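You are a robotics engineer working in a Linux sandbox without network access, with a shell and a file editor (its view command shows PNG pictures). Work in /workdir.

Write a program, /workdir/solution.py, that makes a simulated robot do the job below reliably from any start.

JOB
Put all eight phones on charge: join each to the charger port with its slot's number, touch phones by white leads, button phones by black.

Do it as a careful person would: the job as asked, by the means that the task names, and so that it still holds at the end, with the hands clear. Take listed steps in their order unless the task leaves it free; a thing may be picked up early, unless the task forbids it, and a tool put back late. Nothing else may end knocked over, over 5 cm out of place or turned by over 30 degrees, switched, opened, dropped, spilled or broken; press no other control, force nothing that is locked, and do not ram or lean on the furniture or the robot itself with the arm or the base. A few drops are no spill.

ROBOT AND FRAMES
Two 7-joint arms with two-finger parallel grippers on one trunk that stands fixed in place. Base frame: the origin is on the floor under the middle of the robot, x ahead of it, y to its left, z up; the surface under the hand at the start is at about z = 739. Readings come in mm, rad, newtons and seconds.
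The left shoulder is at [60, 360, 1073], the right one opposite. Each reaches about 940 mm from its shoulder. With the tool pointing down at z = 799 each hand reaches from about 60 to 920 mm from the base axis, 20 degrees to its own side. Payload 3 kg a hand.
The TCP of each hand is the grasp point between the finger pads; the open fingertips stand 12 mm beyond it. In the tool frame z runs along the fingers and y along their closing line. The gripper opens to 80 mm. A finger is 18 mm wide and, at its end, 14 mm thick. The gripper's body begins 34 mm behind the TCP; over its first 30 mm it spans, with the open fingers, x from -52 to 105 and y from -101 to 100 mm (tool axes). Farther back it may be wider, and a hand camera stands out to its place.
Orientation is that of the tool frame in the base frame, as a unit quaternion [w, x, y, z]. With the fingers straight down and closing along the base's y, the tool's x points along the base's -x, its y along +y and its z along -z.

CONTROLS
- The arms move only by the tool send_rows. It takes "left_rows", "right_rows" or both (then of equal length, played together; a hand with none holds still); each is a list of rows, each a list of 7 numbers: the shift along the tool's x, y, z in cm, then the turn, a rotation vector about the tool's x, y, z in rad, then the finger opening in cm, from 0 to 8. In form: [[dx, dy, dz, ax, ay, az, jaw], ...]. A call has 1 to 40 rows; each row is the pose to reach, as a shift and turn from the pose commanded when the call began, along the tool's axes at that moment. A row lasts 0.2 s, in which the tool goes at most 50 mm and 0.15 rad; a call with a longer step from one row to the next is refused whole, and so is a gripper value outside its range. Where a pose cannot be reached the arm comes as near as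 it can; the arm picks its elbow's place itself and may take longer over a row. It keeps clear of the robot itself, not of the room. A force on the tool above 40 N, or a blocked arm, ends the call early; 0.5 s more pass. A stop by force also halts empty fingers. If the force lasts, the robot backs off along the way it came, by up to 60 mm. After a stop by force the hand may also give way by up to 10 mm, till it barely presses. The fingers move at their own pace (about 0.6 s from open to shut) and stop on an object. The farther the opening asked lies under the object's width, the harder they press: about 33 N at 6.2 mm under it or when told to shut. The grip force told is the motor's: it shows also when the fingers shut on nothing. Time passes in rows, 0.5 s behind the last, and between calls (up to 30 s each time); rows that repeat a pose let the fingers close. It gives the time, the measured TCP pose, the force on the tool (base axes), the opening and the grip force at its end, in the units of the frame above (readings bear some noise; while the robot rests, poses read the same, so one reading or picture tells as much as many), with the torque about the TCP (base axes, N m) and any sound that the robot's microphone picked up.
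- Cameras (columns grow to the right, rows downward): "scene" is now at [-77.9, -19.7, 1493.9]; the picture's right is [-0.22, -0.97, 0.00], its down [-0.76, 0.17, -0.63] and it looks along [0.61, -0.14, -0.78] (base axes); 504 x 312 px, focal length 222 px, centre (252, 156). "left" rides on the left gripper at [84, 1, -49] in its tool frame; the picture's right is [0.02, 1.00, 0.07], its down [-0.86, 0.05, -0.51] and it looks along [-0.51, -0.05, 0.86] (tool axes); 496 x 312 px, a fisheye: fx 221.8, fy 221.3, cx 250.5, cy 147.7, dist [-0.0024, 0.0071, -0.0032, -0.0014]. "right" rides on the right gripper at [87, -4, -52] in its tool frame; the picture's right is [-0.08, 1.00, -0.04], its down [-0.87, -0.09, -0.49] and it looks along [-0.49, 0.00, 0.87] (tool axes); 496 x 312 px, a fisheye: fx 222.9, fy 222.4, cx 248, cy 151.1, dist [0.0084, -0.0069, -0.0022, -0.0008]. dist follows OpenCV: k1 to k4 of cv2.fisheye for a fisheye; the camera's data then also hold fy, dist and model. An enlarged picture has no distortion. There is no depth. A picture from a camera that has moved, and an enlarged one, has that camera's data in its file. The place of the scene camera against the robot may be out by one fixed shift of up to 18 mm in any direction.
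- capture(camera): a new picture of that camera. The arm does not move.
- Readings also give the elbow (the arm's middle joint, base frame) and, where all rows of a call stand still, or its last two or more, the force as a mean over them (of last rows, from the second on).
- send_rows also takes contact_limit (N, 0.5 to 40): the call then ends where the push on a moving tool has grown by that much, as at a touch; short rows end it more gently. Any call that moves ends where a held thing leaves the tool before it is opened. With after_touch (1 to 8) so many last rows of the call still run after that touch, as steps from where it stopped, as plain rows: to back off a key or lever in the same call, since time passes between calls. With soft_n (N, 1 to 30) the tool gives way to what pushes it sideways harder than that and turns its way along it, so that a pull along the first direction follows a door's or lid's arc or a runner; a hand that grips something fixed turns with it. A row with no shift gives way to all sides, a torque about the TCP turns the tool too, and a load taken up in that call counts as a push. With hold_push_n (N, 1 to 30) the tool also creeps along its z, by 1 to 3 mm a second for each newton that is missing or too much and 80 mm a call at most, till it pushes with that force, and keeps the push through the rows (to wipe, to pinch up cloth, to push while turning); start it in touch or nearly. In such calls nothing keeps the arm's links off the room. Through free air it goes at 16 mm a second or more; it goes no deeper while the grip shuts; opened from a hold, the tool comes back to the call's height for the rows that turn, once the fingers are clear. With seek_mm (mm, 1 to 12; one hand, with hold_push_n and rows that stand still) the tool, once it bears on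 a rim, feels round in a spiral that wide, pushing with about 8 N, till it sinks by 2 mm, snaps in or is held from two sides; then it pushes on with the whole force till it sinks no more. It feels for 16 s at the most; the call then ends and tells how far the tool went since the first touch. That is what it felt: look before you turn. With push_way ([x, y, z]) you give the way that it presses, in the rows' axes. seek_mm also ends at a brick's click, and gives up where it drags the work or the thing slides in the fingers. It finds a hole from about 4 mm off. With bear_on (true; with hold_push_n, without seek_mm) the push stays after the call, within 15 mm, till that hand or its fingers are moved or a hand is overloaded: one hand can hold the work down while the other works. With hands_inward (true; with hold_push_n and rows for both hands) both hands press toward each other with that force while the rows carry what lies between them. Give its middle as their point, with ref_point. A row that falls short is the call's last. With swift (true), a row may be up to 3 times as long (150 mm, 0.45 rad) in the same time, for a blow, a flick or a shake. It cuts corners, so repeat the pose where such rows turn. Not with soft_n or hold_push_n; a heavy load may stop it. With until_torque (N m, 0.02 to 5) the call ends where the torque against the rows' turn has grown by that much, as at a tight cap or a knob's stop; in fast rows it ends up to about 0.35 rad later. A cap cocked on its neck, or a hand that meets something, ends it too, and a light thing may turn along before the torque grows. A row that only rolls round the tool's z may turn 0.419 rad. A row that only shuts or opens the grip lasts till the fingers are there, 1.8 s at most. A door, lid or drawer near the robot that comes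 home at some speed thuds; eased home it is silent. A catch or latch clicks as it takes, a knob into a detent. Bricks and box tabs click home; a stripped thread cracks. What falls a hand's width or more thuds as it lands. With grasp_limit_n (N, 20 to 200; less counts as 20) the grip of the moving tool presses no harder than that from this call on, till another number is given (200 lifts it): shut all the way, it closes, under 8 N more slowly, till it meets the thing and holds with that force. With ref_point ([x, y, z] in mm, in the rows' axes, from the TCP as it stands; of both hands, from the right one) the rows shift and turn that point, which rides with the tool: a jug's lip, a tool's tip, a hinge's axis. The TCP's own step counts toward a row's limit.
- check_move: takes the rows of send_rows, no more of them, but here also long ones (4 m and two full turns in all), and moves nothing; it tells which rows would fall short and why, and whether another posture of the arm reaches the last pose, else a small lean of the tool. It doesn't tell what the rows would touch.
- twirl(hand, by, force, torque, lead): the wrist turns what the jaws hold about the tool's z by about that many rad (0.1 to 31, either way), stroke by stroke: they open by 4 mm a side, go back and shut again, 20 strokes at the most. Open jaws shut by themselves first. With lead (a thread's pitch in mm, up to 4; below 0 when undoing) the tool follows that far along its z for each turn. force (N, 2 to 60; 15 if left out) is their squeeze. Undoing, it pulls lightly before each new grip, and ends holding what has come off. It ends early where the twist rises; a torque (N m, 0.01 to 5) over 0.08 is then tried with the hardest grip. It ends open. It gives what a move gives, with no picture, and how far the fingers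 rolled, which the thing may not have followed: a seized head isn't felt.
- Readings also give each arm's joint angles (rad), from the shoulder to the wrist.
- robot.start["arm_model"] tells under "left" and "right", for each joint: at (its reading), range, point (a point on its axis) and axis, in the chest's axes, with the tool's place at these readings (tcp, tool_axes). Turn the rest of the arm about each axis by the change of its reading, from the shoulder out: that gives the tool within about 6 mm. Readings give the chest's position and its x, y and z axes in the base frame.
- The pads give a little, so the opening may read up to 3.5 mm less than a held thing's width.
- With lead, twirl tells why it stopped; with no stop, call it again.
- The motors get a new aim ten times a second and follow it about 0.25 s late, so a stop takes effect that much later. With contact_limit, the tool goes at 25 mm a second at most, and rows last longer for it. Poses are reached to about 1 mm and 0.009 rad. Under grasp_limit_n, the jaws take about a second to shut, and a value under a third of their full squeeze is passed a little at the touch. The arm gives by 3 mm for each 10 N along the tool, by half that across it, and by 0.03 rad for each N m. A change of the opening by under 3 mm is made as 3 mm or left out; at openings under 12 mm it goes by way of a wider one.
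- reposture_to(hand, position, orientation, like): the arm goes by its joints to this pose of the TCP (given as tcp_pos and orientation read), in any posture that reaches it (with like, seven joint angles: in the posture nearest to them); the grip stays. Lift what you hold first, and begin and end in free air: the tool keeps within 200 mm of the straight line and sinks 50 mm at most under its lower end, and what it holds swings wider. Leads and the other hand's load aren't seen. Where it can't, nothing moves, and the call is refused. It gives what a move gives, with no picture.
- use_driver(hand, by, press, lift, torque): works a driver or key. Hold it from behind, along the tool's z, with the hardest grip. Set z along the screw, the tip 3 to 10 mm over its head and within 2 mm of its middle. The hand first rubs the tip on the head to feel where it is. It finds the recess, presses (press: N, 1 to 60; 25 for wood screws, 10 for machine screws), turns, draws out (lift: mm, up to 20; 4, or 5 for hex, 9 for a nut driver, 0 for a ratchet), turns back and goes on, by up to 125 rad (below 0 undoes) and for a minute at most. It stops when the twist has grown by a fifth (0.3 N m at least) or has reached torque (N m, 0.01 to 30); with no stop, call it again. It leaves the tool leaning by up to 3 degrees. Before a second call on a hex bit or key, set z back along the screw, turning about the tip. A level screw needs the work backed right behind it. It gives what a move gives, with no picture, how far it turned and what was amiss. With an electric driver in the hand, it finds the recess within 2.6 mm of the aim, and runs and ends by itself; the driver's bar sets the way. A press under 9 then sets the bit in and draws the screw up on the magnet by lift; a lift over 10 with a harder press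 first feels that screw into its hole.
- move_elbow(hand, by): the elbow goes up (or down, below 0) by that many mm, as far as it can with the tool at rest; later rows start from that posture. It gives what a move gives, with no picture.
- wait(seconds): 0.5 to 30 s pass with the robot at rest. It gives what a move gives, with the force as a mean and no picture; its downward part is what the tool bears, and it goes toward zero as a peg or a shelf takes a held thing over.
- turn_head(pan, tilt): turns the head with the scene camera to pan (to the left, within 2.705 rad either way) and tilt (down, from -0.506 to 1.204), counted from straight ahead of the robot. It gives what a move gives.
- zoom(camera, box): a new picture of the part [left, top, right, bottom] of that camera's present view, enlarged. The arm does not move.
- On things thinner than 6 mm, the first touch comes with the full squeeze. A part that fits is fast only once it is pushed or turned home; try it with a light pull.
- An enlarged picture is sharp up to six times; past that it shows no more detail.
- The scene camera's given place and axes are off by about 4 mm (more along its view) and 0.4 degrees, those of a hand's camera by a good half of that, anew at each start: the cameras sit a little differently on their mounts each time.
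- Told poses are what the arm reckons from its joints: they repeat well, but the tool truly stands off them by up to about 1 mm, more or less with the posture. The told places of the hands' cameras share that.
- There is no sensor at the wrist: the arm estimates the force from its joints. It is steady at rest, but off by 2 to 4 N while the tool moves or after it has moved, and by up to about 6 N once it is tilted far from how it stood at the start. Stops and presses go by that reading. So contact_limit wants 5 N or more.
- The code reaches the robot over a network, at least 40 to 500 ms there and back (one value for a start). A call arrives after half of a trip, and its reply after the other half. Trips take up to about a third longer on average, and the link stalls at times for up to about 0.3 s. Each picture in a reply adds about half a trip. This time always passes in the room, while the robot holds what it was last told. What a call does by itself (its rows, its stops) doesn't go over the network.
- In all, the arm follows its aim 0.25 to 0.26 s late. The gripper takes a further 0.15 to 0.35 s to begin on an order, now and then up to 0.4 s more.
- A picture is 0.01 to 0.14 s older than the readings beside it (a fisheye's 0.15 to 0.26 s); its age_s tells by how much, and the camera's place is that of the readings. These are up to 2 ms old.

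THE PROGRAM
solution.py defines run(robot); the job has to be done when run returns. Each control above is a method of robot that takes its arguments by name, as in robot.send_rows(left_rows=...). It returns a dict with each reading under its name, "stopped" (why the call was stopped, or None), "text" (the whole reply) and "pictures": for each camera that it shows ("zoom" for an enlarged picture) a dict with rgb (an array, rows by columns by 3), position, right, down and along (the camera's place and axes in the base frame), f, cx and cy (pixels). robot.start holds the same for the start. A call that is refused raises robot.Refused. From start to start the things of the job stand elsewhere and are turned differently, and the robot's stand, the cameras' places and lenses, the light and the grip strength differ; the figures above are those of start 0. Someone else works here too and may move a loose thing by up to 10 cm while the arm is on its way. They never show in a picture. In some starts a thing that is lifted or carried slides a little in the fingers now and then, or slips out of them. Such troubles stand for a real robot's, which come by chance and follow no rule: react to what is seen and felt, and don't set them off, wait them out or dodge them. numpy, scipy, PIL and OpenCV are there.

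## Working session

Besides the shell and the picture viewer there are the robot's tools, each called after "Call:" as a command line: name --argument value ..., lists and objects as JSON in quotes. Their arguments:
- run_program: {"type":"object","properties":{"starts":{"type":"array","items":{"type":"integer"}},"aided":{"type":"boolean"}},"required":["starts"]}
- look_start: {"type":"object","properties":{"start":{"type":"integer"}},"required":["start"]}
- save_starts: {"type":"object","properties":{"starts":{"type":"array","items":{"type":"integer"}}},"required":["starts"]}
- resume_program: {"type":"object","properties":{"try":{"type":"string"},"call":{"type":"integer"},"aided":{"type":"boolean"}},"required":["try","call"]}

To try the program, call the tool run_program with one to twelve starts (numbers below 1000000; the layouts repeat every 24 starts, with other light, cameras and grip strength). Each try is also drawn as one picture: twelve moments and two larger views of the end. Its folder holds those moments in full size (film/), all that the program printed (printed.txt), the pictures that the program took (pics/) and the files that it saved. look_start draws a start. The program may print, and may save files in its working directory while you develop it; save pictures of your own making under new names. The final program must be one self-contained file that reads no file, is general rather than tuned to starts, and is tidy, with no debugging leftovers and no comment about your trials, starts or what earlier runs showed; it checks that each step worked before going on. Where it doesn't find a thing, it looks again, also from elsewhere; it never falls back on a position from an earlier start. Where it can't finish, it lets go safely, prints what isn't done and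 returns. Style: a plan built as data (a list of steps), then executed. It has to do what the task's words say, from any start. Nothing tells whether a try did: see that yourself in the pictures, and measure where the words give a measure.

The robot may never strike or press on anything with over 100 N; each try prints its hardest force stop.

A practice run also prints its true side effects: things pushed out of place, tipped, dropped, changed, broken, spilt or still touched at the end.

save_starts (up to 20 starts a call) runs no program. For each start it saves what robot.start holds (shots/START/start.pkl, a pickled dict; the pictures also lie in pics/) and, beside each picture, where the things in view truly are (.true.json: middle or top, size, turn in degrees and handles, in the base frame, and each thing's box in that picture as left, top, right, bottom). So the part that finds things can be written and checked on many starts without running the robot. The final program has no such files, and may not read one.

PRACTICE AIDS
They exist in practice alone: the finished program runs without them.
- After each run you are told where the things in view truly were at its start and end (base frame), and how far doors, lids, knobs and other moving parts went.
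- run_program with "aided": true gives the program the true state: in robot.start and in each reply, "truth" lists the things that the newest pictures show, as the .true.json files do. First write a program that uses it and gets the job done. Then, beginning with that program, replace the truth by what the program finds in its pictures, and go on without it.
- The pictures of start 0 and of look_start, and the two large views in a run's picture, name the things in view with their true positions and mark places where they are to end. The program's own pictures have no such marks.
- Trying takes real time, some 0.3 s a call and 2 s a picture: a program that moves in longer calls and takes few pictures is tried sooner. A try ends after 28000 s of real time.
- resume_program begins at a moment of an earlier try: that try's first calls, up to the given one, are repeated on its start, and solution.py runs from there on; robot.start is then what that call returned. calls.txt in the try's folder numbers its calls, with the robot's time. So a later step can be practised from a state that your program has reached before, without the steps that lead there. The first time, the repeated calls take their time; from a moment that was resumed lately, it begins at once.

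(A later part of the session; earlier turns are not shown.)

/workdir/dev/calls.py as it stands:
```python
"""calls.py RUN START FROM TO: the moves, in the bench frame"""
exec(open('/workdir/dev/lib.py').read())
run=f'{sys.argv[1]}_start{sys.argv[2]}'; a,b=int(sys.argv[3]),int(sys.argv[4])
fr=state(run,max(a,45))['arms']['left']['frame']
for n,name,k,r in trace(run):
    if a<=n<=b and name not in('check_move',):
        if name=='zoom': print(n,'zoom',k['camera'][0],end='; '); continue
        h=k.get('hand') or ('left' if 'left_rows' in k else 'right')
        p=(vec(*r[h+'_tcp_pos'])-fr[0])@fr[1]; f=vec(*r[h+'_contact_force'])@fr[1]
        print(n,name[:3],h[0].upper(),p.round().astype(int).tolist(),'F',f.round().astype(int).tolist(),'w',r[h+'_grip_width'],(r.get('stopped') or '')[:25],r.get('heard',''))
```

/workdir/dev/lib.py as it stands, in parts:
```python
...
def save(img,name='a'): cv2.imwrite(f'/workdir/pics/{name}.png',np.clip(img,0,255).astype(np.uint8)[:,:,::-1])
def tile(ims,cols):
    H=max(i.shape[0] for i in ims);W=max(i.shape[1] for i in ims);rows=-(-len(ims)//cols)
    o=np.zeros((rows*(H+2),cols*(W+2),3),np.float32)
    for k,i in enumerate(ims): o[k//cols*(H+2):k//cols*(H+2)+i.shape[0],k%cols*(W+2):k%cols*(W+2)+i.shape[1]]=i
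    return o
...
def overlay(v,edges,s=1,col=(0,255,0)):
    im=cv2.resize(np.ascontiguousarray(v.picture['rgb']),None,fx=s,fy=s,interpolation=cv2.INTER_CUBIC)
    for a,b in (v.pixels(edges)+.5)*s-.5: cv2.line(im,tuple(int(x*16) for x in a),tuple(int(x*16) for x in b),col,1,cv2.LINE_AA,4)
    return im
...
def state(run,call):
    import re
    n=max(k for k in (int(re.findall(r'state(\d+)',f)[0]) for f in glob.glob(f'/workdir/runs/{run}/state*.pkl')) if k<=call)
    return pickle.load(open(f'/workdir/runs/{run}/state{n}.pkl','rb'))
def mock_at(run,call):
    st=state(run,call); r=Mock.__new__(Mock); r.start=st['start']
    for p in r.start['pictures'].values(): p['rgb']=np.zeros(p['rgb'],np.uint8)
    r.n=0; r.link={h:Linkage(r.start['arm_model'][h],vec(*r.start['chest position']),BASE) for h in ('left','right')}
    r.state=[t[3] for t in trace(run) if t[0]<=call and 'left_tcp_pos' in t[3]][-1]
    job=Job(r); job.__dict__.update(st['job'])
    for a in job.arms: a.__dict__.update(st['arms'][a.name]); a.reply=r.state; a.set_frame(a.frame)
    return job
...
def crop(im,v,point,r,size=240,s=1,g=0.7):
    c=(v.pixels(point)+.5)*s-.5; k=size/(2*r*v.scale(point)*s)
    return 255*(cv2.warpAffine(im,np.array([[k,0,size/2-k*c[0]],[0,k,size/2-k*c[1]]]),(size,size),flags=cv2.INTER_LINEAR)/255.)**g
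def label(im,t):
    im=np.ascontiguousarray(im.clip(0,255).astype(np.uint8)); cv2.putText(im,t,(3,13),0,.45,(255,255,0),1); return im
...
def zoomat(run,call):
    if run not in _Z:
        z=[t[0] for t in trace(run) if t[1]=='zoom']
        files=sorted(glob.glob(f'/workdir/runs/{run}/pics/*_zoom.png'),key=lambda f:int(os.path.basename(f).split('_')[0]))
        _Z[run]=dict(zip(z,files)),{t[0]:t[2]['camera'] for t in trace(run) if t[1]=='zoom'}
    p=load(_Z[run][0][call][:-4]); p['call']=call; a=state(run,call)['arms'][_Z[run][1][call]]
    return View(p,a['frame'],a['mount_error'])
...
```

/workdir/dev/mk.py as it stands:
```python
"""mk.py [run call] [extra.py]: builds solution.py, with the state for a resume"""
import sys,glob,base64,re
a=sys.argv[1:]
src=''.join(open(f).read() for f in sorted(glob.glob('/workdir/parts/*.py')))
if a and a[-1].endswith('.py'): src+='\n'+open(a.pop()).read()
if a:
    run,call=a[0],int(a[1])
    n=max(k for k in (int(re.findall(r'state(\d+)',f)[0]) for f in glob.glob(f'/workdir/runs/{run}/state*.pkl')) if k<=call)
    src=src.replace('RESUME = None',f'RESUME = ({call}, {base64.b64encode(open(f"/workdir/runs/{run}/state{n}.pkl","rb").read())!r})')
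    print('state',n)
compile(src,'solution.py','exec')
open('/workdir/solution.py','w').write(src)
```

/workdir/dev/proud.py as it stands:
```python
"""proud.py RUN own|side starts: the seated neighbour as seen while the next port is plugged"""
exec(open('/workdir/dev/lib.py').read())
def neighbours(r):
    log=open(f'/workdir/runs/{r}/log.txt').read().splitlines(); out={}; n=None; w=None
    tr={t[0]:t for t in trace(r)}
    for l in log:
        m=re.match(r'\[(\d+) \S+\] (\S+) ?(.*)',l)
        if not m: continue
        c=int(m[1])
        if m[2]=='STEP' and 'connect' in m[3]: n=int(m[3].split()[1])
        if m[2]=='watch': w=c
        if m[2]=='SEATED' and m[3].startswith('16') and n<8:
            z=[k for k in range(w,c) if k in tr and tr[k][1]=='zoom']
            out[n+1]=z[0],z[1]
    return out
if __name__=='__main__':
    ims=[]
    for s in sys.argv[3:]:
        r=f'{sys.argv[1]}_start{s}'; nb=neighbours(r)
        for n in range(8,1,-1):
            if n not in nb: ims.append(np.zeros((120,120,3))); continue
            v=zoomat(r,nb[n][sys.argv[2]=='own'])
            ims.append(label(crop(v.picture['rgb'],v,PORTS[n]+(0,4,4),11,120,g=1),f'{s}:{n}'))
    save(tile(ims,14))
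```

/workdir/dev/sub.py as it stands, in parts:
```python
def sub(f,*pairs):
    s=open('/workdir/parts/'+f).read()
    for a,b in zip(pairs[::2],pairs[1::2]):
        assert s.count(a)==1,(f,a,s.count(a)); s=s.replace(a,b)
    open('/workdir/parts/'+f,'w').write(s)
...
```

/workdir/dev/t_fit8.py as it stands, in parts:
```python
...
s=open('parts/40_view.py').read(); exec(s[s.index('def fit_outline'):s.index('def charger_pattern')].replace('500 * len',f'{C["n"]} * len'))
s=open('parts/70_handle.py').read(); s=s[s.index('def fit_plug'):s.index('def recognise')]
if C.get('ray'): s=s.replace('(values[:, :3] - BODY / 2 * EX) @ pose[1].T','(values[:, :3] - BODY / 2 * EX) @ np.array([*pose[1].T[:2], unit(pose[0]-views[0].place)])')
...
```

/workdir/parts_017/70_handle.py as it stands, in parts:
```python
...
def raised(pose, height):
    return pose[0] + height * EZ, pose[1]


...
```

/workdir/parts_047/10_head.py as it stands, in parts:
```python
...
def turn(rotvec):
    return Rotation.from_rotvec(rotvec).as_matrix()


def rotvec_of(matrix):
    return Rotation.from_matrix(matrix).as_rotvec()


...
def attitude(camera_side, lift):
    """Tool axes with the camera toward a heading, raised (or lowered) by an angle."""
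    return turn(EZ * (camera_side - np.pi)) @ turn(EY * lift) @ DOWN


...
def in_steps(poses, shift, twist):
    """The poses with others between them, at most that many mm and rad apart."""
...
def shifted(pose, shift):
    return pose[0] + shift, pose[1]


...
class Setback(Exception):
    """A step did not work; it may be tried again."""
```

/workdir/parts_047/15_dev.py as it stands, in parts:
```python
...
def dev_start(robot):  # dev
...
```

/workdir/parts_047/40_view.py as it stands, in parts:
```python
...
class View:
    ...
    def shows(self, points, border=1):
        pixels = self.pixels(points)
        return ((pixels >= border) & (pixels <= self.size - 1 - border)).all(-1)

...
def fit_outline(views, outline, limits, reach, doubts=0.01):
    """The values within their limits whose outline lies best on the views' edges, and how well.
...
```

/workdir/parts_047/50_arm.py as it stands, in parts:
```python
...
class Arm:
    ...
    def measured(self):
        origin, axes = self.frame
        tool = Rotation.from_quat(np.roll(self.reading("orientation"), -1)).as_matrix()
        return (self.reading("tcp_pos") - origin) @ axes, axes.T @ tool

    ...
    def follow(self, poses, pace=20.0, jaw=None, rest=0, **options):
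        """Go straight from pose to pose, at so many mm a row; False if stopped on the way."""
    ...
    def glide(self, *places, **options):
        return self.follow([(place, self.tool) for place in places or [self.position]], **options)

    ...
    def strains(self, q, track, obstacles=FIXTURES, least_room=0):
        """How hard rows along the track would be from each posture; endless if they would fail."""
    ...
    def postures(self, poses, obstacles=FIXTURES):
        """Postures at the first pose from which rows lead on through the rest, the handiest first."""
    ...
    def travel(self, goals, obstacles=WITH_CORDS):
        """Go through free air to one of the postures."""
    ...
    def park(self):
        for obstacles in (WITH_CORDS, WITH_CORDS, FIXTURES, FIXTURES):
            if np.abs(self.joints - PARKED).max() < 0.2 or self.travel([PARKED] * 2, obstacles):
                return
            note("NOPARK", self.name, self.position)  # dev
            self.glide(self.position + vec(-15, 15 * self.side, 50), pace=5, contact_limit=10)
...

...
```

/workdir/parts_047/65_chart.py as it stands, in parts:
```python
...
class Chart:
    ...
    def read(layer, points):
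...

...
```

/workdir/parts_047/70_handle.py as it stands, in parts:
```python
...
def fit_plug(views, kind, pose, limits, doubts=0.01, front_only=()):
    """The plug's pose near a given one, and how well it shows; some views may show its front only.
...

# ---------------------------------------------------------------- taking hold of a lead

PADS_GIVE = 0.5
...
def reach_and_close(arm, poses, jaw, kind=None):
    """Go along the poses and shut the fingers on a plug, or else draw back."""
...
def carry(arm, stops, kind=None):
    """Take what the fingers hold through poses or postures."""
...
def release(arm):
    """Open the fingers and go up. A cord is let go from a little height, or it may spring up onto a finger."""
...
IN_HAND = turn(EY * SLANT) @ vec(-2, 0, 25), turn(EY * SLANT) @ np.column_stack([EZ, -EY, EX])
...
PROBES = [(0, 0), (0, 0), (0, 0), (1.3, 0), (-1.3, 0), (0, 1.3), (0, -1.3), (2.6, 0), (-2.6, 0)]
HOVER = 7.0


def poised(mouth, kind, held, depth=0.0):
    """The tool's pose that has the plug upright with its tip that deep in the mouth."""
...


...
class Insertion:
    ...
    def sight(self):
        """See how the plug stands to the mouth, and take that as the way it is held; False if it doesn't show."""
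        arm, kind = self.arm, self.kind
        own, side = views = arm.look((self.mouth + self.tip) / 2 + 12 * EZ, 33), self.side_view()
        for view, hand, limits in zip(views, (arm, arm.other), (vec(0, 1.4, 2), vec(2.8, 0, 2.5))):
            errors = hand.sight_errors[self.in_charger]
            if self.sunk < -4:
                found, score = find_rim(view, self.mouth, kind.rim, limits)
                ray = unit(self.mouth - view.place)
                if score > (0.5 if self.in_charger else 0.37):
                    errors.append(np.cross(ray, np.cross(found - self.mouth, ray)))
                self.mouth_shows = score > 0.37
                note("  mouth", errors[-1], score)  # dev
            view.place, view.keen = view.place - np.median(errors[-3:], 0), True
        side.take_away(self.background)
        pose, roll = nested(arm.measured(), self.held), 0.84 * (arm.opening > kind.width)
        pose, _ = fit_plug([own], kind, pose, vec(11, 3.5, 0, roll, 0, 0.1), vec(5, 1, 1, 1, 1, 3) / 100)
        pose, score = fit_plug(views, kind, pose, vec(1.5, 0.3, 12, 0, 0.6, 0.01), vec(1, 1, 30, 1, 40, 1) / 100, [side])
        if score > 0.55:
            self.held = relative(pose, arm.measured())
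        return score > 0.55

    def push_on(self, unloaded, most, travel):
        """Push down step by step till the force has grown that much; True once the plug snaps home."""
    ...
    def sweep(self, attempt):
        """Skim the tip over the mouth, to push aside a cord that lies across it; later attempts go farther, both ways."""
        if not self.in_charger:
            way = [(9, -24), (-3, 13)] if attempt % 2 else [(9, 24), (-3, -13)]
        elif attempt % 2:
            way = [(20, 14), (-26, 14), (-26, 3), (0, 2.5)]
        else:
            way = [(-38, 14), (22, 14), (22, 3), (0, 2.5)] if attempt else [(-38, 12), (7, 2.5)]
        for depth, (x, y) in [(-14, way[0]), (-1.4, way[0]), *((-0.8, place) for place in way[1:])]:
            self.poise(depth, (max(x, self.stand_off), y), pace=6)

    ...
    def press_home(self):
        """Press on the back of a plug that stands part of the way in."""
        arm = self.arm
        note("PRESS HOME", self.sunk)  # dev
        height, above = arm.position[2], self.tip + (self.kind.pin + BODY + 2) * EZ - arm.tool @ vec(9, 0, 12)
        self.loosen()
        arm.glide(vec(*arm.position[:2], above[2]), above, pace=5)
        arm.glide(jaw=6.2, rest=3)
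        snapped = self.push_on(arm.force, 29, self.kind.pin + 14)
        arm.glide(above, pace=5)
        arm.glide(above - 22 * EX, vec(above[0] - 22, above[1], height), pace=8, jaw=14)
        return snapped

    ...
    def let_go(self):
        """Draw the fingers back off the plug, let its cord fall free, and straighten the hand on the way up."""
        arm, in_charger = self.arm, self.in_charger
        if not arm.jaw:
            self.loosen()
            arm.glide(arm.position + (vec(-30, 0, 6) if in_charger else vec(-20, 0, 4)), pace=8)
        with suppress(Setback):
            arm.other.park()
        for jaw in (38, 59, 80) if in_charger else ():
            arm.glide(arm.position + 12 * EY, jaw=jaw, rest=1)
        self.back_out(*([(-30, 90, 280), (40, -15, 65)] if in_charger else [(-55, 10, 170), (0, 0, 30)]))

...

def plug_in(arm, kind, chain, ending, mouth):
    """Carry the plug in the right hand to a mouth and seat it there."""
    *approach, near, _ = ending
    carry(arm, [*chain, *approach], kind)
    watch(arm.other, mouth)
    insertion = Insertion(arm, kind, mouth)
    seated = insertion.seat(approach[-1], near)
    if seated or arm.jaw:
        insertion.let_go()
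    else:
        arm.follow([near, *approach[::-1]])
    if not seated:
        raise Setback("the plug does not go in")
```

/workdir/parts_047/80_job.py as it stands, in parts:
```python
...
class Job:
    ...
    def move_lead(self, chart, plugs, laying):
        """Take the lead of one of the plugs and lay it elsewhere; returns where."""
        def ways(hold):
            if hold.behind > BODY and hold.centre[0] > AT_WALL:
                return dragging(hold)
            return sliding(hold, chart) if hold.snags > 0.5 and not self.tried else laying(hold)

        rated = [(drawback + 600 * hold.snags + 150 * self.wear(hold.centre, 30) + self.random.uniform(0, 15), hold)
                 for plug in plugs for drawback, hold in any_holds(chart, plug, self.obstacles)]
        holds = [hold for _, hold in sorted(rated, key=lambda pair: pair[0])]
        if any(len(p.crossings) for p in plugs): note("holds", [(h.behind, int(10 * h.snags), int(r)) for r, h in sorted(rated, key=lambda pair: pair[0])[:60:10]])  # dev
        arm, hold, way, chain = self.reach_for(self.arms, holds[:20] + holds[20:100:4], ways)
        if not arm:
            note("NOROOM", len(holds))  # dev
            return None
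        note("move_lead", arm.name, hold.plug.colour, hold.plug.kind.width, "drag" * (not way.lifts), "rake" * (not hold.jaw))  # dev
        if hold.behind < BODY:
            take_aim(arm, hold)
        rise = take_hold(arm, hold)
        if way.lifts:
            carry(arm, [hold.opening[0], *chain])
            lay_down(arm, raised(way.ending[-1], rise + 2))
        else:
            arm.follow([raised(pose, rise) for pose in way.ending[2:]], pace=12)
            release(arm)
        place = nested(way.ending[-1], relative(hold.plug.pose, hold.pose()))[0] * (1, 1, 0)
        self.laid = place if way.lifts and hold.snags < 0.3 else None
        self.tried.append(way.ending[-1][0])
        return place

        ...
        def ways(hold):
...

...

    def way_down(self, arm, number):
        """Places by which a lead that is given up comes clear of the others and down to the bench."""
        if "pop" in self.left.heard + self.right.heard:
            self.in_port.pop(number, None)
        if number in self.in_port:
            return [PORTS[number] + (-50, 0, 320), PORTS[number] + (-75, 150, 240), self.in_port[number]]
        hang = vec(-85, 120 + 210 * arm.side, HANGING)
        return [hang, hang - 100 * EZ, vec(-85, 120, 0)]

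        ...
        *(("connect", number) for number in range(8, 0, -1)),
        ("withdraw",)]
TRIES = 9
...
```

View /workdir/pics/a.png

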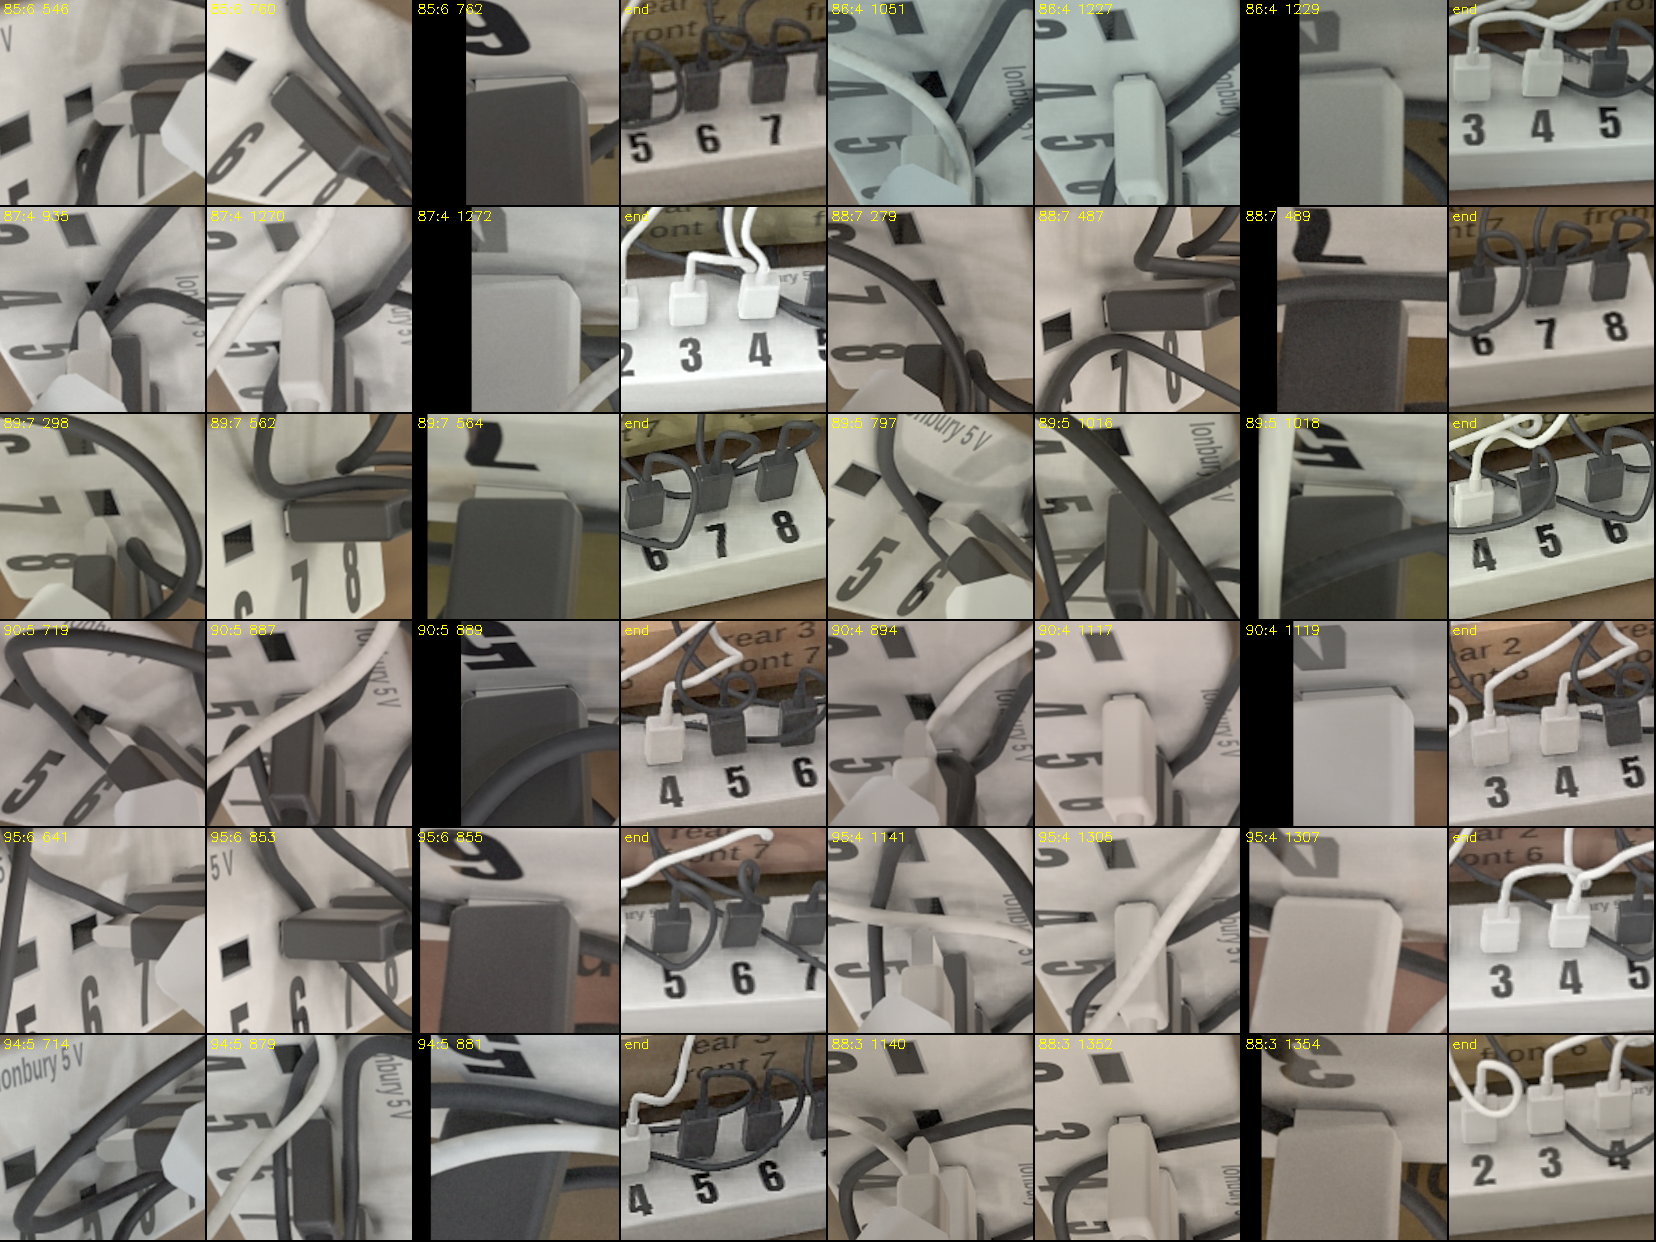

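```bash
cd /workdir && sed -n 1,138p parts/10_head.py; sed -n 200,340p parts/50_arm.py
```

```text
"""Put eight phones on charge: each lead goes into its charger port, then into its phone.

Lengths are in mm. Places are given in the bench frame: its origin lies on the bench
under the middle of the charger's ports, x runs toward the rack, y to the left, z up.
"""
from contextlib import suppress
from dataclasses import dataclass, replace
from itertools import islice

import cv2
import numpy as np
from scipy.optimize import least_squares
from scipy.sparse.csgraph import dijkstra
from scipy.spatial.transform import Rotation

# ---------------------------------------------------------------- geometry

EX, EY, EZ = np.eye(3)
DOWN = np.diag([-1.0, 1.0, -1.0])


def vec(*values):
    return np.array(values, float)


def unit(v):
    return v / (np.linalg.norm(v, axis=-1, keepdims=True) + 1e-12)


def turn(rotvec):
    return Rotation.from_rotvec(rotvec).as_matrix()


def rotvec_of(matrix):
    return Rotation.from_matrix(matrix).as_rotvec()


def heading(angle):
    return np.stack([np.cos(angle), np.sin(angle), np.zeros_like(angle)], -1)


def bearing(way):
    return np.arctan2(way[1], way[0])


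def attitude(camera_side, lift):
    """Tool axes with the camera toward a heading, raised (or lowered) by an angle."""
    return turn(EZ * (camera_side - np.pi)) @ turn(EY * lift) @ DOWN


def plumb(tool):
    """The tool's axes, turned the shortest way till the fingers point down."""
    return turn(unit(np.cross(tool[:, 2], -EZ)) * np.arccos(np.clip(-tool[2, 2], -1, 1))) @ tool


def in_steps(poses, shift, twist):
    """The poses with others between them, at most that many mm and rad apart."""
    track = [poses[0]]
    for (start, was), (end, tool) in zip(poses, poses[1:]):
        change = rotvec_of(was.T @ tool)
        count = int(np.ceil(max(1, np.linalg.norm(end - start) / shift, np.linalg.norm(change) / twist)))
        track += [(start + (end - start) * share, was @ turn(change * share))
                  for share in np.arange(1, count + 1) / count]
    return track


def shifted(pose, shift):
    return pose[0] + shift, pose[1]


def raised(pose, height):
    return shifted(pose, height * EZ)


def nested(outer, inner):
    return outer[0] + outer[1] @ inner[0], outer[1] @ inner[1]


def relative(pose, outer):
    return (pose[0] - outer[0]) @ outer[1], outer[1].T @ pose[1]


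def holding(pose, held):
    """The tool's pose that gives a held thing this pose."""
    tool = pose[1] @ held[1].T
    return pose[0] - tool @ held[0], tool


def wrapped(angle):
    return (angle + np.pi) % (2 * np.pi) - np.pi


def grid(*axes):
    return np.stack(np.meshgrid(*axes, indexing="ij"), -1).astype(float)


def span(half, step):
    count = int(round(half / step))
    return np.arange(-count, count + 1) * float(step)


def ring(corners):
    return np.stack([corners, np.roll(corners, -1, 0)], 1)


def oblong(depth, width):
    corners = [(1, 1), (1, 0), (1, -1), (0, -1), (-1, -1), (-1, 0), (-1, 1), (0, 1)]
    return ring(np.array([(x * depth / 2, y * width / 2, 0) for x, y in corners]))


def circle(diameter):
    return ring(heading(np.arange(12) * np.pi / 6) * diameter / 2)


def box(low, high):
    """An obstacle is a row of its middle, its half sides and the radius by which it is padded."""
    return np.r_[np.add(low, high) / 2, np.subtract(high, low) / 2, 0]


def ball(middle, radius):
    return np.r_[middle, 0, 0, 0, radius]


def gaps(centres, radii, obstacles):
    """For each obstacle, the smallest distance of each set of spheres (..., n, 3) from it; below 0 inside."""
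    beyond = (np.abs(centres - row[:3]) - row[3:6] for row in obstacles)
    return [(np.linalg.norm(out.clip(0), axis=-1) + out.max(-1).clip(None, 0) - row[6] - radii).min(-1)
            for out, row in zip(beyond, obstacles)]


def gap(centres, radii, obstacles):
    return np.min(gaps(centres, radii, obstacles), 0)


class Setback(Exception):
    """A step did not work; it may be tried again."""


        stations = in_steps([way.opening[0], *way.through, way.ending[0]], 125, 0.55)[:-1]
        for index, (place, tool) in list(enumerate(stations))[::-1]:
            if not len(chains):
                break
            parents = np.arange(240) % len(chains)
            wild = self.random.uniform(0, 1, (2, 240, 1)) * (np.arange(240) >= len(chains))[:, None]
            chains, costs = chains[parents], costs[parents]
            jitter = wild[0] * self.random.normal(0, 0.5, (240, 7))
            tilts = wild[1] * self.random.normal(0, 0.25 * (index > 0), (240, 3))
            q, good = linkage.inverse(chains[:, 0] + jitter, place, turn(tilts) @ tool, 11)
            step = np.abs(q - chains[:, 0]).max(1)
            room = np.minimum(self.room(q, FIXTURES), self.room((q + chains[:, 0]) / 2, FIXTURES))
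            tolls = (0.05 * (linkage.strain(q) + step ** 2) + 0.3 * np.linalg.norm(tilts, axis=1)
                     + 0.002 * (25 - room).clip(0))
            costs = np.where(good & (step < 0.9) & (room > 0), costs + tolls, np.inf)
            kept = distinct(q, costs, 0.3, 40)
            chains, costs = np.concatenate([q[kept, None], chains[kept]], 1), costs[kept]
        costs = costs + self.strains(chains[:, 0], in_steps(way.opening, 40, 0.25))
        kept = distinct(chains[:, 0], costs, 0.1, 30)
        return chains[kept], costs[kept]

    def onward(self, through, ending):
        """A chain of postures from here through free air to where the ending begins; empty if there is none."""
        chains, _ = self.plans(Way(ending, through[::-1], [(self.position, self.tool)]), self.joints)
        return list(chains[0][-2::-1]) if len(chains) else []

    def route(self, goal, obstacles, margin):
        """A few postures that lead to the goal, found on a roadmap of raised postures between.

        The obstacles begin with the fixtures, which always get a wide berth.
        """
        linkage, random = self.linkage, self.random
        ends = np.array([self.joints, goal])
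        tips, end_rooms = linkage.forward(ends)[0], self.rooms(ends, obstacles)
        margins = np.where(np.arange(end_rooms.shape[1]) <= len(FIXTURES), 16 + margin / 2, margin)
        share = random.uniform(-0.3, 1.3, (70, 1)).clip(0, 1)
        wild = random.uniform(0, 1, (70, 1)) ** 2
        places = tips[0] + share * (tips[1] - tips[0]) + wild * random.normal(0, 100, (70, 3))
        places[:, 2] = random.uniform(places[:, 2].clip(0, 420), 480)
        nodes = ends[0] + share * (ends[1] - ends[0]) + wild * random.normal(0, 0.7, (70, 7))
        nodes = linkage.inverse(nodes.clip(linkage.low, linkage.high), places, None, 16, 0.05)[0]
        nodes = np.vstack([ends, nodes[(self.rooms(nodes, obstacles) > margins).all(1)]])

        def passable(start, end):
            q = np.linspace(start, end, 3 + int(np.abs(end - start).max() / 0.06))
            tcp, tool = linkage.forward(q)[:2]
            needed = (end_rooms - 3 + 0.1 * np.linalg.norm(tcp[:, None] - tips, axis=-1, keepdims=True)).min(1)
            stray = np.linalg.norm(tcp[:, None] - np.linspace(tcp[0], tcp[-1], 20), axis=-1).min(1)
            return (stray.max() < 130 and tool[:, 2, 2].max() < max(0, *tool[[0, -1], 2, 2] + 0.05)
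                    and tcp[:, 2].min() > tcp[[0, -1], 2].min() - 30
                    and (self.rooms(q, obstacles) >= np.minimum(needed, margins)).all())

        tolls = 0.25 + 2 * linkage.strain(nodes)
        lengths = np.linalg.norm(nodes[:, None] - nodes, axis=-1) + tolls + tolls[:, None]
        while True:
            toward_goal = dijkstra(lengths, indices=1, return_predecessors=True)[1]
            way = [0]
            while way[-1] != 1:
                if toward_goal[way[-1]] < 0:
                    return None
                way.append(toward_goal[way[-1]])
            shut = [(i, j) for i, j in zip(way, way[1:]) if not passable(nodes[i], nodes[j])]
            if not shut:
                return nodes[way[1:]]
            for i, j in shut:
                lengths[i, j] = lengths[j, i] = 0

    def edge_over(self, q, obstacles):
        """Go by rows to where a posture has the tool, if that way is free."""
        pose = self.linkage.pose(q)
        passed = [self.joints[None]]
        for step in in_steps([(self.position, self.tool), pose], 20, 0.11):
            passed.append(self.linkage.inverse(passed[-1], *step, 6)[0])
        rooms = self.rooms(np.vstack(passed), obstacles)
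        note("edge_over", rooms.min(), passed[-1][0] - q)  # dev
        return (rooms > np.minimum(10, rooms[[0, -1]].min(0) - 3)).all() and self.follow([pose])

    def can_follow(self, poses, least_room=-6):
        poses = [(self.position, self.tool), *poses]
        if np.isinf(self.strains(self.joints[None], in_steps(poses, 40, 0.25), least_room=least_room)[0]):
            return False
        reply = self.robot.check_move(**self.rows(in_steps(poses, 1000, 0.6)[1:41]))
        if "every row" not in reply["text"]: note("CANNOT", reply["text"])  # dev
        return "fall short" not in reply["text"]

    def travel(self, goals, obstacles=WITH_CORDS):
        """Go through free air to one of the postures."""
        obstacles = obstacles + self.other.bulk()
        for goal in goals[:3]:
            for margin in (20, 20, 12, 5, 0):
                stops = self.route(goal, obstacles, margin)
                if stops is None:
                    note("no route", margin, self.joints, goal)  # dev
                    continue
                if all(self.swing(q) or not self.reply["stopped"] and self.edge_over(q, obstacles) for q in stops):
                    return True
                if self.reply["stopped"]:
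                    raise Setback(f"the {self.name} arm met something on its way")
                if margin < 20:
                    break
        return False

    def park(self):
        for obstacles in (WITH_CORDS, WITH_CORDS, FIXTURES, FIXTURES):
            if np.abs(self.joints - PARKED).max() < 0.2 or self.travel([PARKED] * 2, obstacles):
                return
            note("NOPARK", self.name, self.position)  # dev
            self.glide(self.position + vec(-15, 15 * self.side, 50), pace=5, contact_limit=10)
        raise Setback(f"the {self.name} arm finds no way back")

    def set_out(self, way, chains, costs):
        """Go to the beginning of a way; returns the chain of postures that leads on from there, if any."""
        costs = costs + np.linalg.norm(chains[:, 0] - self.joints, axis=1) / 10
        for chain in chains[distinct(chains[:, 0], costs, 0.4, 3)]:
            if self.travel(chain[:1]) and self.can_follow(way.opening[1:]):
                return list(chain)
        return []


def best_plans(choices):
    """Of some arms with a way each, those that have plans, with these; an easy one ends the search."""
    found = []
    for arm, way in choices:
        chains, costs = arm.plans(way)
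        note("plans", arm.name, costs[:3])  # dev
        if len(costs):
            found.append((arm, way, chains, costs))
            if costs[0] < 0.4 + 0.1 * len(found):
                break
    return sorted(found, key=lambda plan: plan[3][0])


def begin(arm, way):
    """Go to the beginning of a way; returns the chain of postures that leads on from there."""
    for plan in best_plans([(arm, way)] * 3):
        chain = arm.set_out(*plan[1:])
        if chain:
            return chain
    raise Setback(f"the {arm.name} hand finds no way for the plug")
```

```bash
cd /workdir && python - <<'E'
exec(open('dev/sub.py').read())
sub('70_handle.py','''# ---------------------------------------------------------------- taking hold of a lead
''','''def plug_height(view, port):
    """How far above a port the body of its plug begins, as seen from the front, and how plainly it shows."""
    flank = vec(3.5 * np.sign(port[1] - view.place[1]), CHARGER_PLUG.width / 2, 0)
    edges = np.array([*([(-4, y, 0), (-4, y + 4, 0)] for y in (-6, -2, 2)),
                      *([(3.7, y, BODY), (3.7, y + 2, BODY)] for y in (-7, -5, 3, 5)),
                      *([side + z * EZ, side + (z + 10) * EZ] for side in (flank, -flank) for z in (2, 12))])

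    def outline(_, values):
        return port + (values * (0, 1, 1) + 3 * EZ)[:, None, None] + edges @ turn(-values * EX)[:, None]

    (_, _, rise), score = fit_outline([view], outline, vec(0.15, 2.5, 6), 6)
    plug_height.edges = outline(0, fit_outline([view], outline, vec(0.15, 2.5, 6), 6)[0][None])[0]  # dev
    return rise + 3, score


# ---------------------------------------------------------------- taking hold of a lead
''')
E
cat > /tmp/p3.py <<'E'
__name__='x'
exec(open('/workdir/dev/proud.py').read())
ims=[]
for s in sys.argv[2:]:
    r=f'{sys.argv[1]}_start{s}'; nb=neighbours(r); out=[]
    for n in range(8,1,-1):
        if n not in nb: continue
        v=zoomat(r,nb[n][1]); v.place=v.place-np.median(state(r,9999)['arms']['right']['sight_errors'][1],0)
        h,sc=plug_height(v,PORTS[n]); out.append(f'{n}:{h:5.1f}/{sc:.2f}')
        if abs(h)>.7: ims.append(label(crop(overlay(v,plug_height.edges),v,PORTS[n]+(0,3,13),19,160,g=.7),f'{s}:{n} {h:.1f}'))
    print(s,*out)
save(tile(ims,10))
E
python /tmp/p3.py 047 84 85 86 87 88 89 90 91 92 93 94 95
```

```text
84 8: -1.0/0.37 7: -0.8/0.38 6:  7.2/0.36 5: -2.4/0.36 4: -0.1/0.45 3: -0.2/0.44 2: -0.2/0.48
85 8:  0.1/0.41 7:  0.0/0.32 6:  2.3/0.34 5: -0.4/0.33 4:  0.4/0.46 3:  0.4/0.46 2:  0.4/0.40
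86 8: -0.6/0.35 7: -0.8/0.31 6: -2.6/0.37 5: -1.5/0.44 4:  0.7/0.44 3:  0.1/0.43 2: -0.1/0.45
87 8: -0.7/0.37 7: -0.8/0.33 6: -2.9/0.37 5: -2.0/0.29 4:  1.1/0.39 3: -0.7/0.46 2: -0.4/0.46
88 8: -1.7/0.38 7: -2.2/0.38 6: -2.8/0.30 5: -0.7/0.34 4:  0.2/0.47 3:  2.2/0.38 2: -0.1/0.44
89 8: -0.5/0.45 7:  1.0/0.36 6: -1.3/0.32 5:  1.8/0.42 4:  3.0/0.46 3:  0.4/0.48 2: -0.4/0.46
90 8: -1.1/0.39 7: -1.3/0.34 6: -0.9/0.30 5:  0.9/0.38 4:  1.3/0.43 3: -0.5/0.46 2: -0.2/0.48
91 8:  6.3/0.39 7: -0.5/0.40 6:  4.8/0.34 5: -0.3/0.35 4: -0.6/0.45 3:  0.0/0.48 2: -0.8/0.47
92 8: -1.4/0.36 7: -2.5/0.40 6: -2.0/0.37 5: -2.3/0.35 4:  0.1/0.38 3:  0.0/0.50 2: -0.5/0.45
93 8: -1.0/0.38 7: -2.8/0.42 6: -3.1/0.32 5: -3.0/0.37 4:  0.1/0.46 3: -0.3/0.48 2:  0.4/0.41
94 8: -1.0/0.36 7: -0.8/0.36 6: -0.9/0.35 5:  6.3/0.46 4:  0.3/0.49 3: -0.0/0.47 2:  0.1/0.48
95 8: -2.6/0.36 7: -0.4/0.37 6:  1.5/0.41 5: -0.9/0.39 4:  0.3/0.52 3: -0.0/0.44 2:  0.3/0.47
```

View /workdir/pics/a.png

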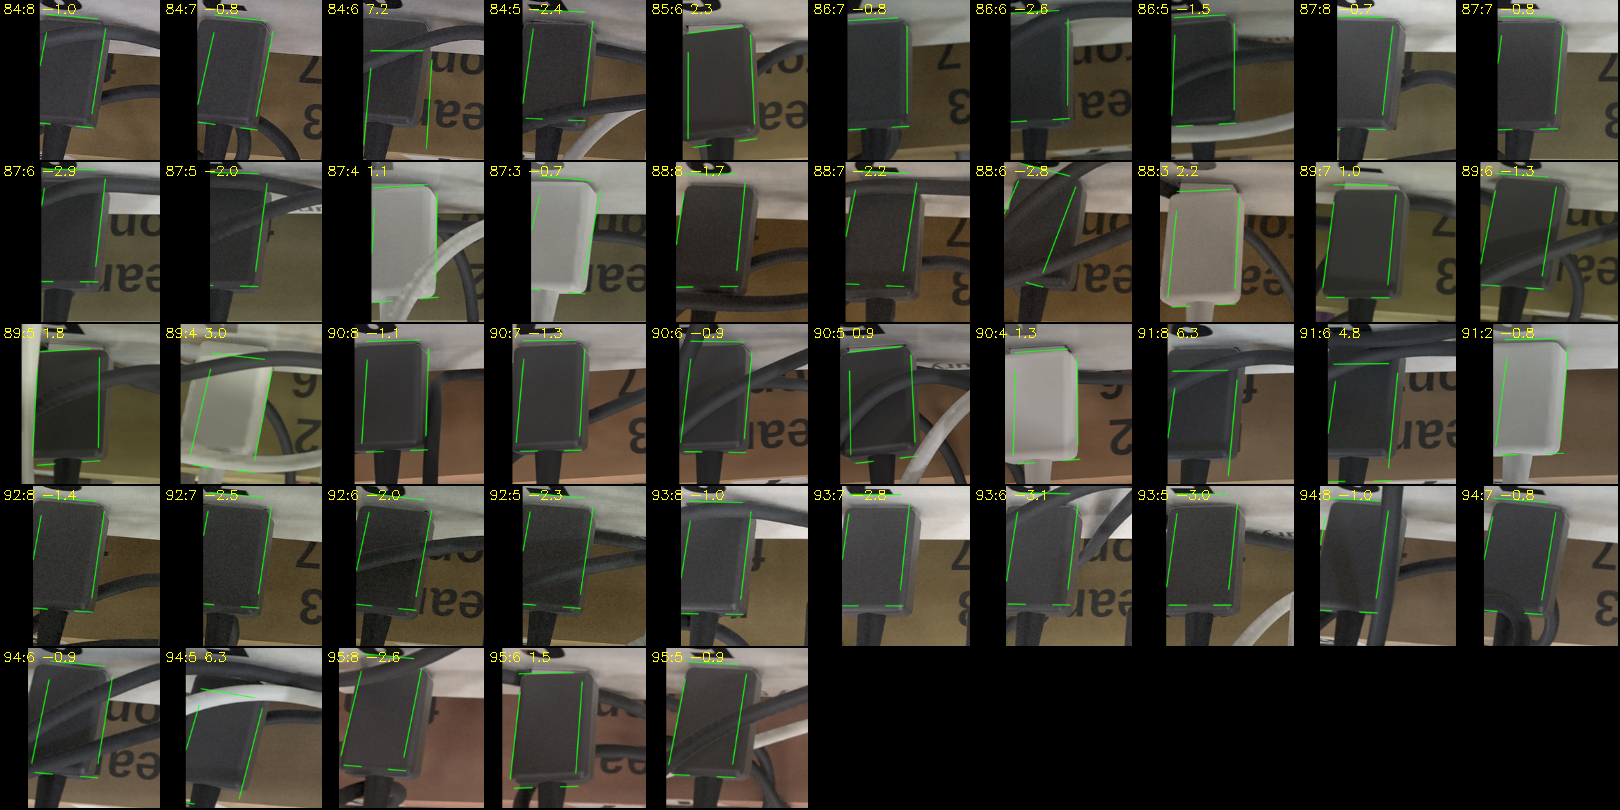

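```bash
cd /workdir && cp parts_047/70_handle.py parts/70_handle.py && python - <<'E'
exec(open('dev/sub.py').read())
sub('70_handle.py',
'''HOVER = 7.0
''','''HOVER = 7.0
FINGER_CORNER = vec(9, 0, 12)   # the lowest edge of the slanted fingers
''',
'''        """Skim the tip over the mouth, to push aside a cord that lies across it; later attempts go farther, both ways."""''',
'''        """Skim the tip over the mouth, to push aside a cord across it; later attempts go farther, both ways."""''',
'''(self.kind.pin + BODY + 2) * EZ - arm.tool @ vec(9, 0, 12)''','''(self.kind.pin + BODY + 2) * EZ - arm.tool @ FINGER_CORNER''',
'''        snapped = self.push_on(arm.force, 29, self.kind.pin + 14)
''','''        snapped = self.push_on(arm.force, 29, self.kind.pin + 14)
        if snapped:
            arm.glide(arm.position - 2 * EZ, pace=1)
''',
'''        pose, score = fit_plug(views, kind, pose, vec(1.5, 0.3, 12, 0, 0.6, 0.01), vec(1, 1, 30, 1, 40, 1) / 100, [side])
''','''        pose, score = fit_plug(views, kind, pose, vec(1.5, 0.3, 12, 0, 0.6, 0.01), vec(1, 1, 30, 1, 40, 1) / 100,
                               front_only=[side])
''')
s=open('parts/70_handle.py').read()
a=s.index('        self.back_out(*('); b=s.index('def plug_in(')
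s=s[:a]+'''        back_out(arm, *([(-30, 90, 280), (40, -15, 65)] if in_charger else [(-55, 10, 170), (0, 0, 30)]))


def back_out(arm, clear, slack):
    """Go up gently by one shift; where a cord holds the hand back, tip it off at the other, or slip out aside."""
    position, tool = arm.position, arm.tool

    def pose(shift, straightened, yaw=0.0):
        return position + shift, turn(EZ * yaw) @ turn(EY * straightened) @ tool

    def passes(*way):
        return arm.follow([*way, pose(clear, 0.5)], pace=6, contact_limit=7) or not arm.reply["stopped"]

    if passes(pose((-12, 4, 45), 0.1), pose((-26, 10, 128), 0.4)):
        return
    for yaw in (0.3, -0.3, 0.5, -0.5):
        tipped, aside = pose(slack, 0, yaw), pose((-10, np.copysign(150, yaw), 0), 0.5)
        for loose, *way in ([tipped, raised(tipped, 130)], [pose(0, 0.5), aside, raised(aside, clear[2])]):
            note("HOOKED", arm.position, arm.force)  # dev
            arm.follow([loose], pace=6, jaw=12, contact_limit=12)
            if passes(*way):
                return
    raise Setback("a cord holds the hand back")


def go_above_port(arm, pose):
    """Bring the hand to where a way to a pose at a plug's sleeve begins; returns that way."""
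    opening = [shifted(pose, shift) for shift in ((-50, 0, 120), (-26, 0, 20), (-26, 0, 0), (0, 0, 0))]
    arm.other.park()
    if not arm.travel(arm.postures(opening)):
        raise Setback("the hand finds no way to the port")
    return opening


def pull_out(arm, port):
    """Draw a plug out of its port by its sleeve."""
    note("UNPLUG")  # dev
    opening = go_above_port(arm, (port + vec(-3, 0, BODY + 15.5), attitude(np.pi, 0)))
    reach_and_close(arm, opening, 15)
    arm.follow([raised(opening[-1], 24)], pace=2)
    if "pop" in arm.heard:
        carry(arm, opening[:1])
    else:
        release(arm)


def press_down(arm, port):
    """Press on the back of the plug in a port, astride its sleeve, and feel that it is home."""
    tool = poised(port, CHARGER_PLUG, IN_HAND)[1]
    home, proud = (port + BODY * EZ - tool @ FINGER_CORNER, tool), np.inf
    opening = go_above_port(arm, raised(home, 7))
    arm.glide(jaw=15, rest=3)
    if arm.follow(opening[1:], pace=5, contact_limit=10):
        arm.glide(jaw=6.5, rest=3)
        unloaded = arm.force
        for depth in np.arange(3, 13, 1.5):
            if not arm.follow([raised(home, -depth)], pace=1) or np.linalg.norm(arm.force - unloaded) > 25:
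                break
        proud = arm.measured()[0][2] - home[0][2]
        note("pressed", proud, arm.force - unloaded, arm.opening)  # dev
        arm.follow(opening[-1:], pace=4)
        arm.glide(jaw=15, rest=3)
    arm.glide(vec(min(arm.position[0], opening[1][0][0]), *arm.position[1:]), pace=6)
    back_out(arm, (-30, 10, 230), (40, -15, 65))
    if abs(proud) > 1.5:
        raise Setback("the plug does not feel home")


'''+s[b:]
open('parts/70_handle.py','w').write(s)
sub('80_job.py','''    def way_down(self''','''    def secure(self, number):
        """A charger plug may rise in its port, without a sound, while the rest of its lead is handled."""
        if number in self.in_port:
            press_down(self.right, PORTS[number])

    def way_down(self''',
'''        ("withdraw",)]''','''        *(("secure", number) for number in range(8, 0, -1)),
        ("withdraw",)]''',
'rise + 2))','rise + 3))')
E
cat > /tmp/r1.py <<'E'
exec(open('/workdir/dev/lib.py').read())
note=lambda *a:None
for run,s in [('044',k) for k in range(72,84)]+[('047',k) for k in range(84,96)]:
    j=mock_at(f'{run}_start{s}',60); R=j.right; out=[]
    for n in (1,3,5,8):
        port=PORTS[n]; tool = poised(port, CHARGER_PLUG, IN_HAND)[1]
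        pose=raised((port + BODY * EZ - tool @ FINGER_CORNER, tool),7)
        op=[shifted(pose, shift) for shift in ((-50, 0, 120), (-26, 0, 20), (-26, 0, 0), (0, 0, 0))]
        q=R.postures(op); st=R.strains(q,in_steps(op,40,.25))
        out.append(f'{len(q)}/{st.min(initial=9):.2f}')
    print(s%24,int(R.frame[0][0]),*out)
print(rotvec_of(tool@DOWN.T))
E
python /tmp/r1.py
```

```text
0 456 14/0.15 14/0.28 6/0.38 7/0.50
1 448 7/0.27 6/0.36 2/0.48 2/0.77
2 461 10/0.05 17/0.05 18/0.10 15/0.14
3 505 10/0.04 16/0.05 20/0.09 16/0.19
4 531 17/0.05 20/0.07 20/0.11 13/0.16
5 426 13/0.11 15/0.24 6/0.44 4/0.44
6 470 12/0.05 18/0.07 18/0.12 15/0.23
7 443 12/0.06 12/0.12 19/0.26 7/0.36
8 462 10/0.05 17/0.05 20/0.10 13/0.23
9 481 16/0.05 20/0.07 20/0.11 11/0.14
10 480 11/0.05 14/0.05 20/0.09 17/0.20
11 532 12/0.05 20/0.05 19/0.06 20/0.09
12 496 12/0.05 20/0.08 20/0.14 7/0.22
13 551 19/0.05 20/0.06 20/0.09 12/0.13
14 460 14/0.05 13/0.09 20/0.16 6/0.26
15 403 11/0.09 8/0.26 13/0.31 8/0.35
16 541 20/0.05 20/0.07 20/0.11 12/0.15
17 425 13/0.09 19/0.18 13/0.37 4/0.39
18 531 18/0.05 20/0.07 20/0.12 8/0.16
19 468 13/0.05 15/0.10 19/0.20 7/0.31
20 415 14/0.10 18/0.20 14/0.37 5/0.47
21 457 13/0.05 15/0.07 19/0.38 16/0.24
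22 522 20/0.09 20/0.13 10/0.16 11/0.19
23 425 14/0.06 14/0.11 20/0.34 8/0.27
[ 0.  -0.6  0. ]
```

```bash
cd /workdir && cat > dev/x_press.py <<'E'
def run(robot):
    robot, job, first = dev_start(robot)
    L, R = job.arms
    op = go_above_port(R, (PORTS[7] + vec(-3, 0, BODY + 15.5), attitude(np.pi, 0)))
    reach_and_close(R, op, 15)
    for _ in range(12):
        R.glide(R.position + EZ, pace=0.5)
        if R.measured()[0][2] - op[-1][0][2] > 2: break
    R.glide(R.measured()[0]); R.glide(jaw=15, rest=3); R.follow(op[::-1], pace=8)
    def say(): print([(*map(int, t["centre"]), t["tilt"]) for t in R.reply["truth"] if t["name"] == "charger plug" and t["tilt"] < 30])
    say()
    for n in (8, 7, 6):
        try: job.secure(n)
        except Setback as e: print(n, e)
        say()
    print(*LOG[-6:], sep="\n")
E
python dev/mk.py 035_start66 597 dev/x_press.py
```

```text
state 597
```

Call:
resume_program --try "035_start66" --call 597 --aided true

```text
start 66: the program ran to its end; ended at 1024 s after 63 calls; force stops 0; side effects: none; picture: runs/052_start66/film.png
truly, at the start (base frame, mm): charging lead middle [626.0, 145.0, 742.0]; charger plug middle [586.0, 41.0, 745.0], turned 170.0 degrees; phone plug middle [628.0, 35.0, 744.0], turned 170.0 degrees; charging lead middle [780.0, 42.0, 742.0]; charging lead middle [551.0, -495.0, 743.0]; charger plug middle [559.0, -379.0, 745.0], turned -13.0 degrees; phone plug middle [600.0, -403.0, 744.0], turned -8.0 degrees; charging lead middle [716.0, -438.0, 742.0]; charging lead middle [462.0, 158.0, 743.0]; charger plug middle [412.0, 59.0, 745.0], turned 164.0 degrees; phone plug middle [451.0, 45.0, 745.0], turned 164.0 degrees; charging lead middle [470.0, 60.0, 743.0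]; charger plug middle [425.0, -42.0, 745.0], turned -164.0 degrees; phone plug middle [466.0, -33.0, 745.0], turned -164.0 degrees; charging lead middle [343.0, -453.0, 742.0]; charger plug middle [372.0, -346.0, 745.0], turned -26.0 degrees
truly, at the end (base frame, mm): charging lead middle [626.0, 145.0, 742.0]; charger plug middle [586.0, 41.0, 745.0], turned 170.0 degrees; phone plug middle [628.0, 35.0, 744.0], turned 170.0 degrees; charging lead middle [780.0, 42.0, 742.0]; phone plug middle [801.0, -66.0, 744.0], turned -180.0 degrees; charging lead middle [551.0, -495.0, 743.0]; charger plug middle [559.0, -379.0, 745.0], turned -13.0 degrees; phone plug middle [600.0, -403.0, 744.0], turned -8.0 degrees; charging lead middle [716.0, -438.0, 742.0]; charging lead middle [542.0, -300.0, 852.0]; charger plug middle [523.0, -283.0, 782.0], turned -94.0 degrees; phone plug middle [613.0, -317.0, 876.0], turned 83.0 degrees; charging lead middle [577.0, -224.0, 832.0]; charger plug middle [526.0, -253.0, 782.0], turned -95.0 degrees; phone plug middle [620.0, -229.0, 876.0], turned 85.0 degrees; charging lead middle [553.0, -176.0, 835.0]
[(523, -283, 782, 2), (527, -253, 783, 3)]
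[(523, -283, 782, 3), (527, -253, 783, 3)]
[(523, -283, 782, 3), (526, -253, 782, 1)]
[(523, -283, 782, 3), (526, -253, 782, 1)]
[602 888s] closed right None 3.60 36.4 [-3.17  0.76  1.8 ]
[620 921s] pressed -0.30 [-3.08 -0.34 25.4 ] 7.00
[625 933s] HOOKED [-51.3  -95.4  220.48] [-0.01 -1.1  -4.2 ]
[639 970s] pressed -0.70 [ 3.89 -1.   25.1 ] 6.80
[640 972s] STOPPED send_rows stopped in row 5 (right hand): the held thing left the tool; the commanded pose is now the measured one
[655 1007s] pressed -1.00 [-2.31 -3.79 26.1 ] 6.80
```

```bash
cd /workdir; ls runs/052_start66/film; python dev/calls.py 052 66 612 660 | cut -c1-80; python - <<'E'
import cv2,glob,numpy as np
f=sorted(glob.glob('/workdir/runs/052_start66/film/*.png')); ims=[cv2.imread(x) for x in f]; print(ims[0].shape)
E
```

```text
00_876s.png
01_876s.png
02_922s.png
03_922s.png
04_922s.png
05_972s.png
06_972s.png
07_1024s.png
08_1024s.png
09_1024s.png
10_1024s.png
11_1024s.png
(400, 640, 3)Traceback (most recent call last):
  File "/workdir/dev/calls.py", line 4, in <module>
    fr=state(run,max(a,45))['arms']['left']['frame']
       ~~~~~^^^^^^^^^^^^^^^
  File "<string>", line 67, in state
ValueError: max() iterable argument is empty
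```

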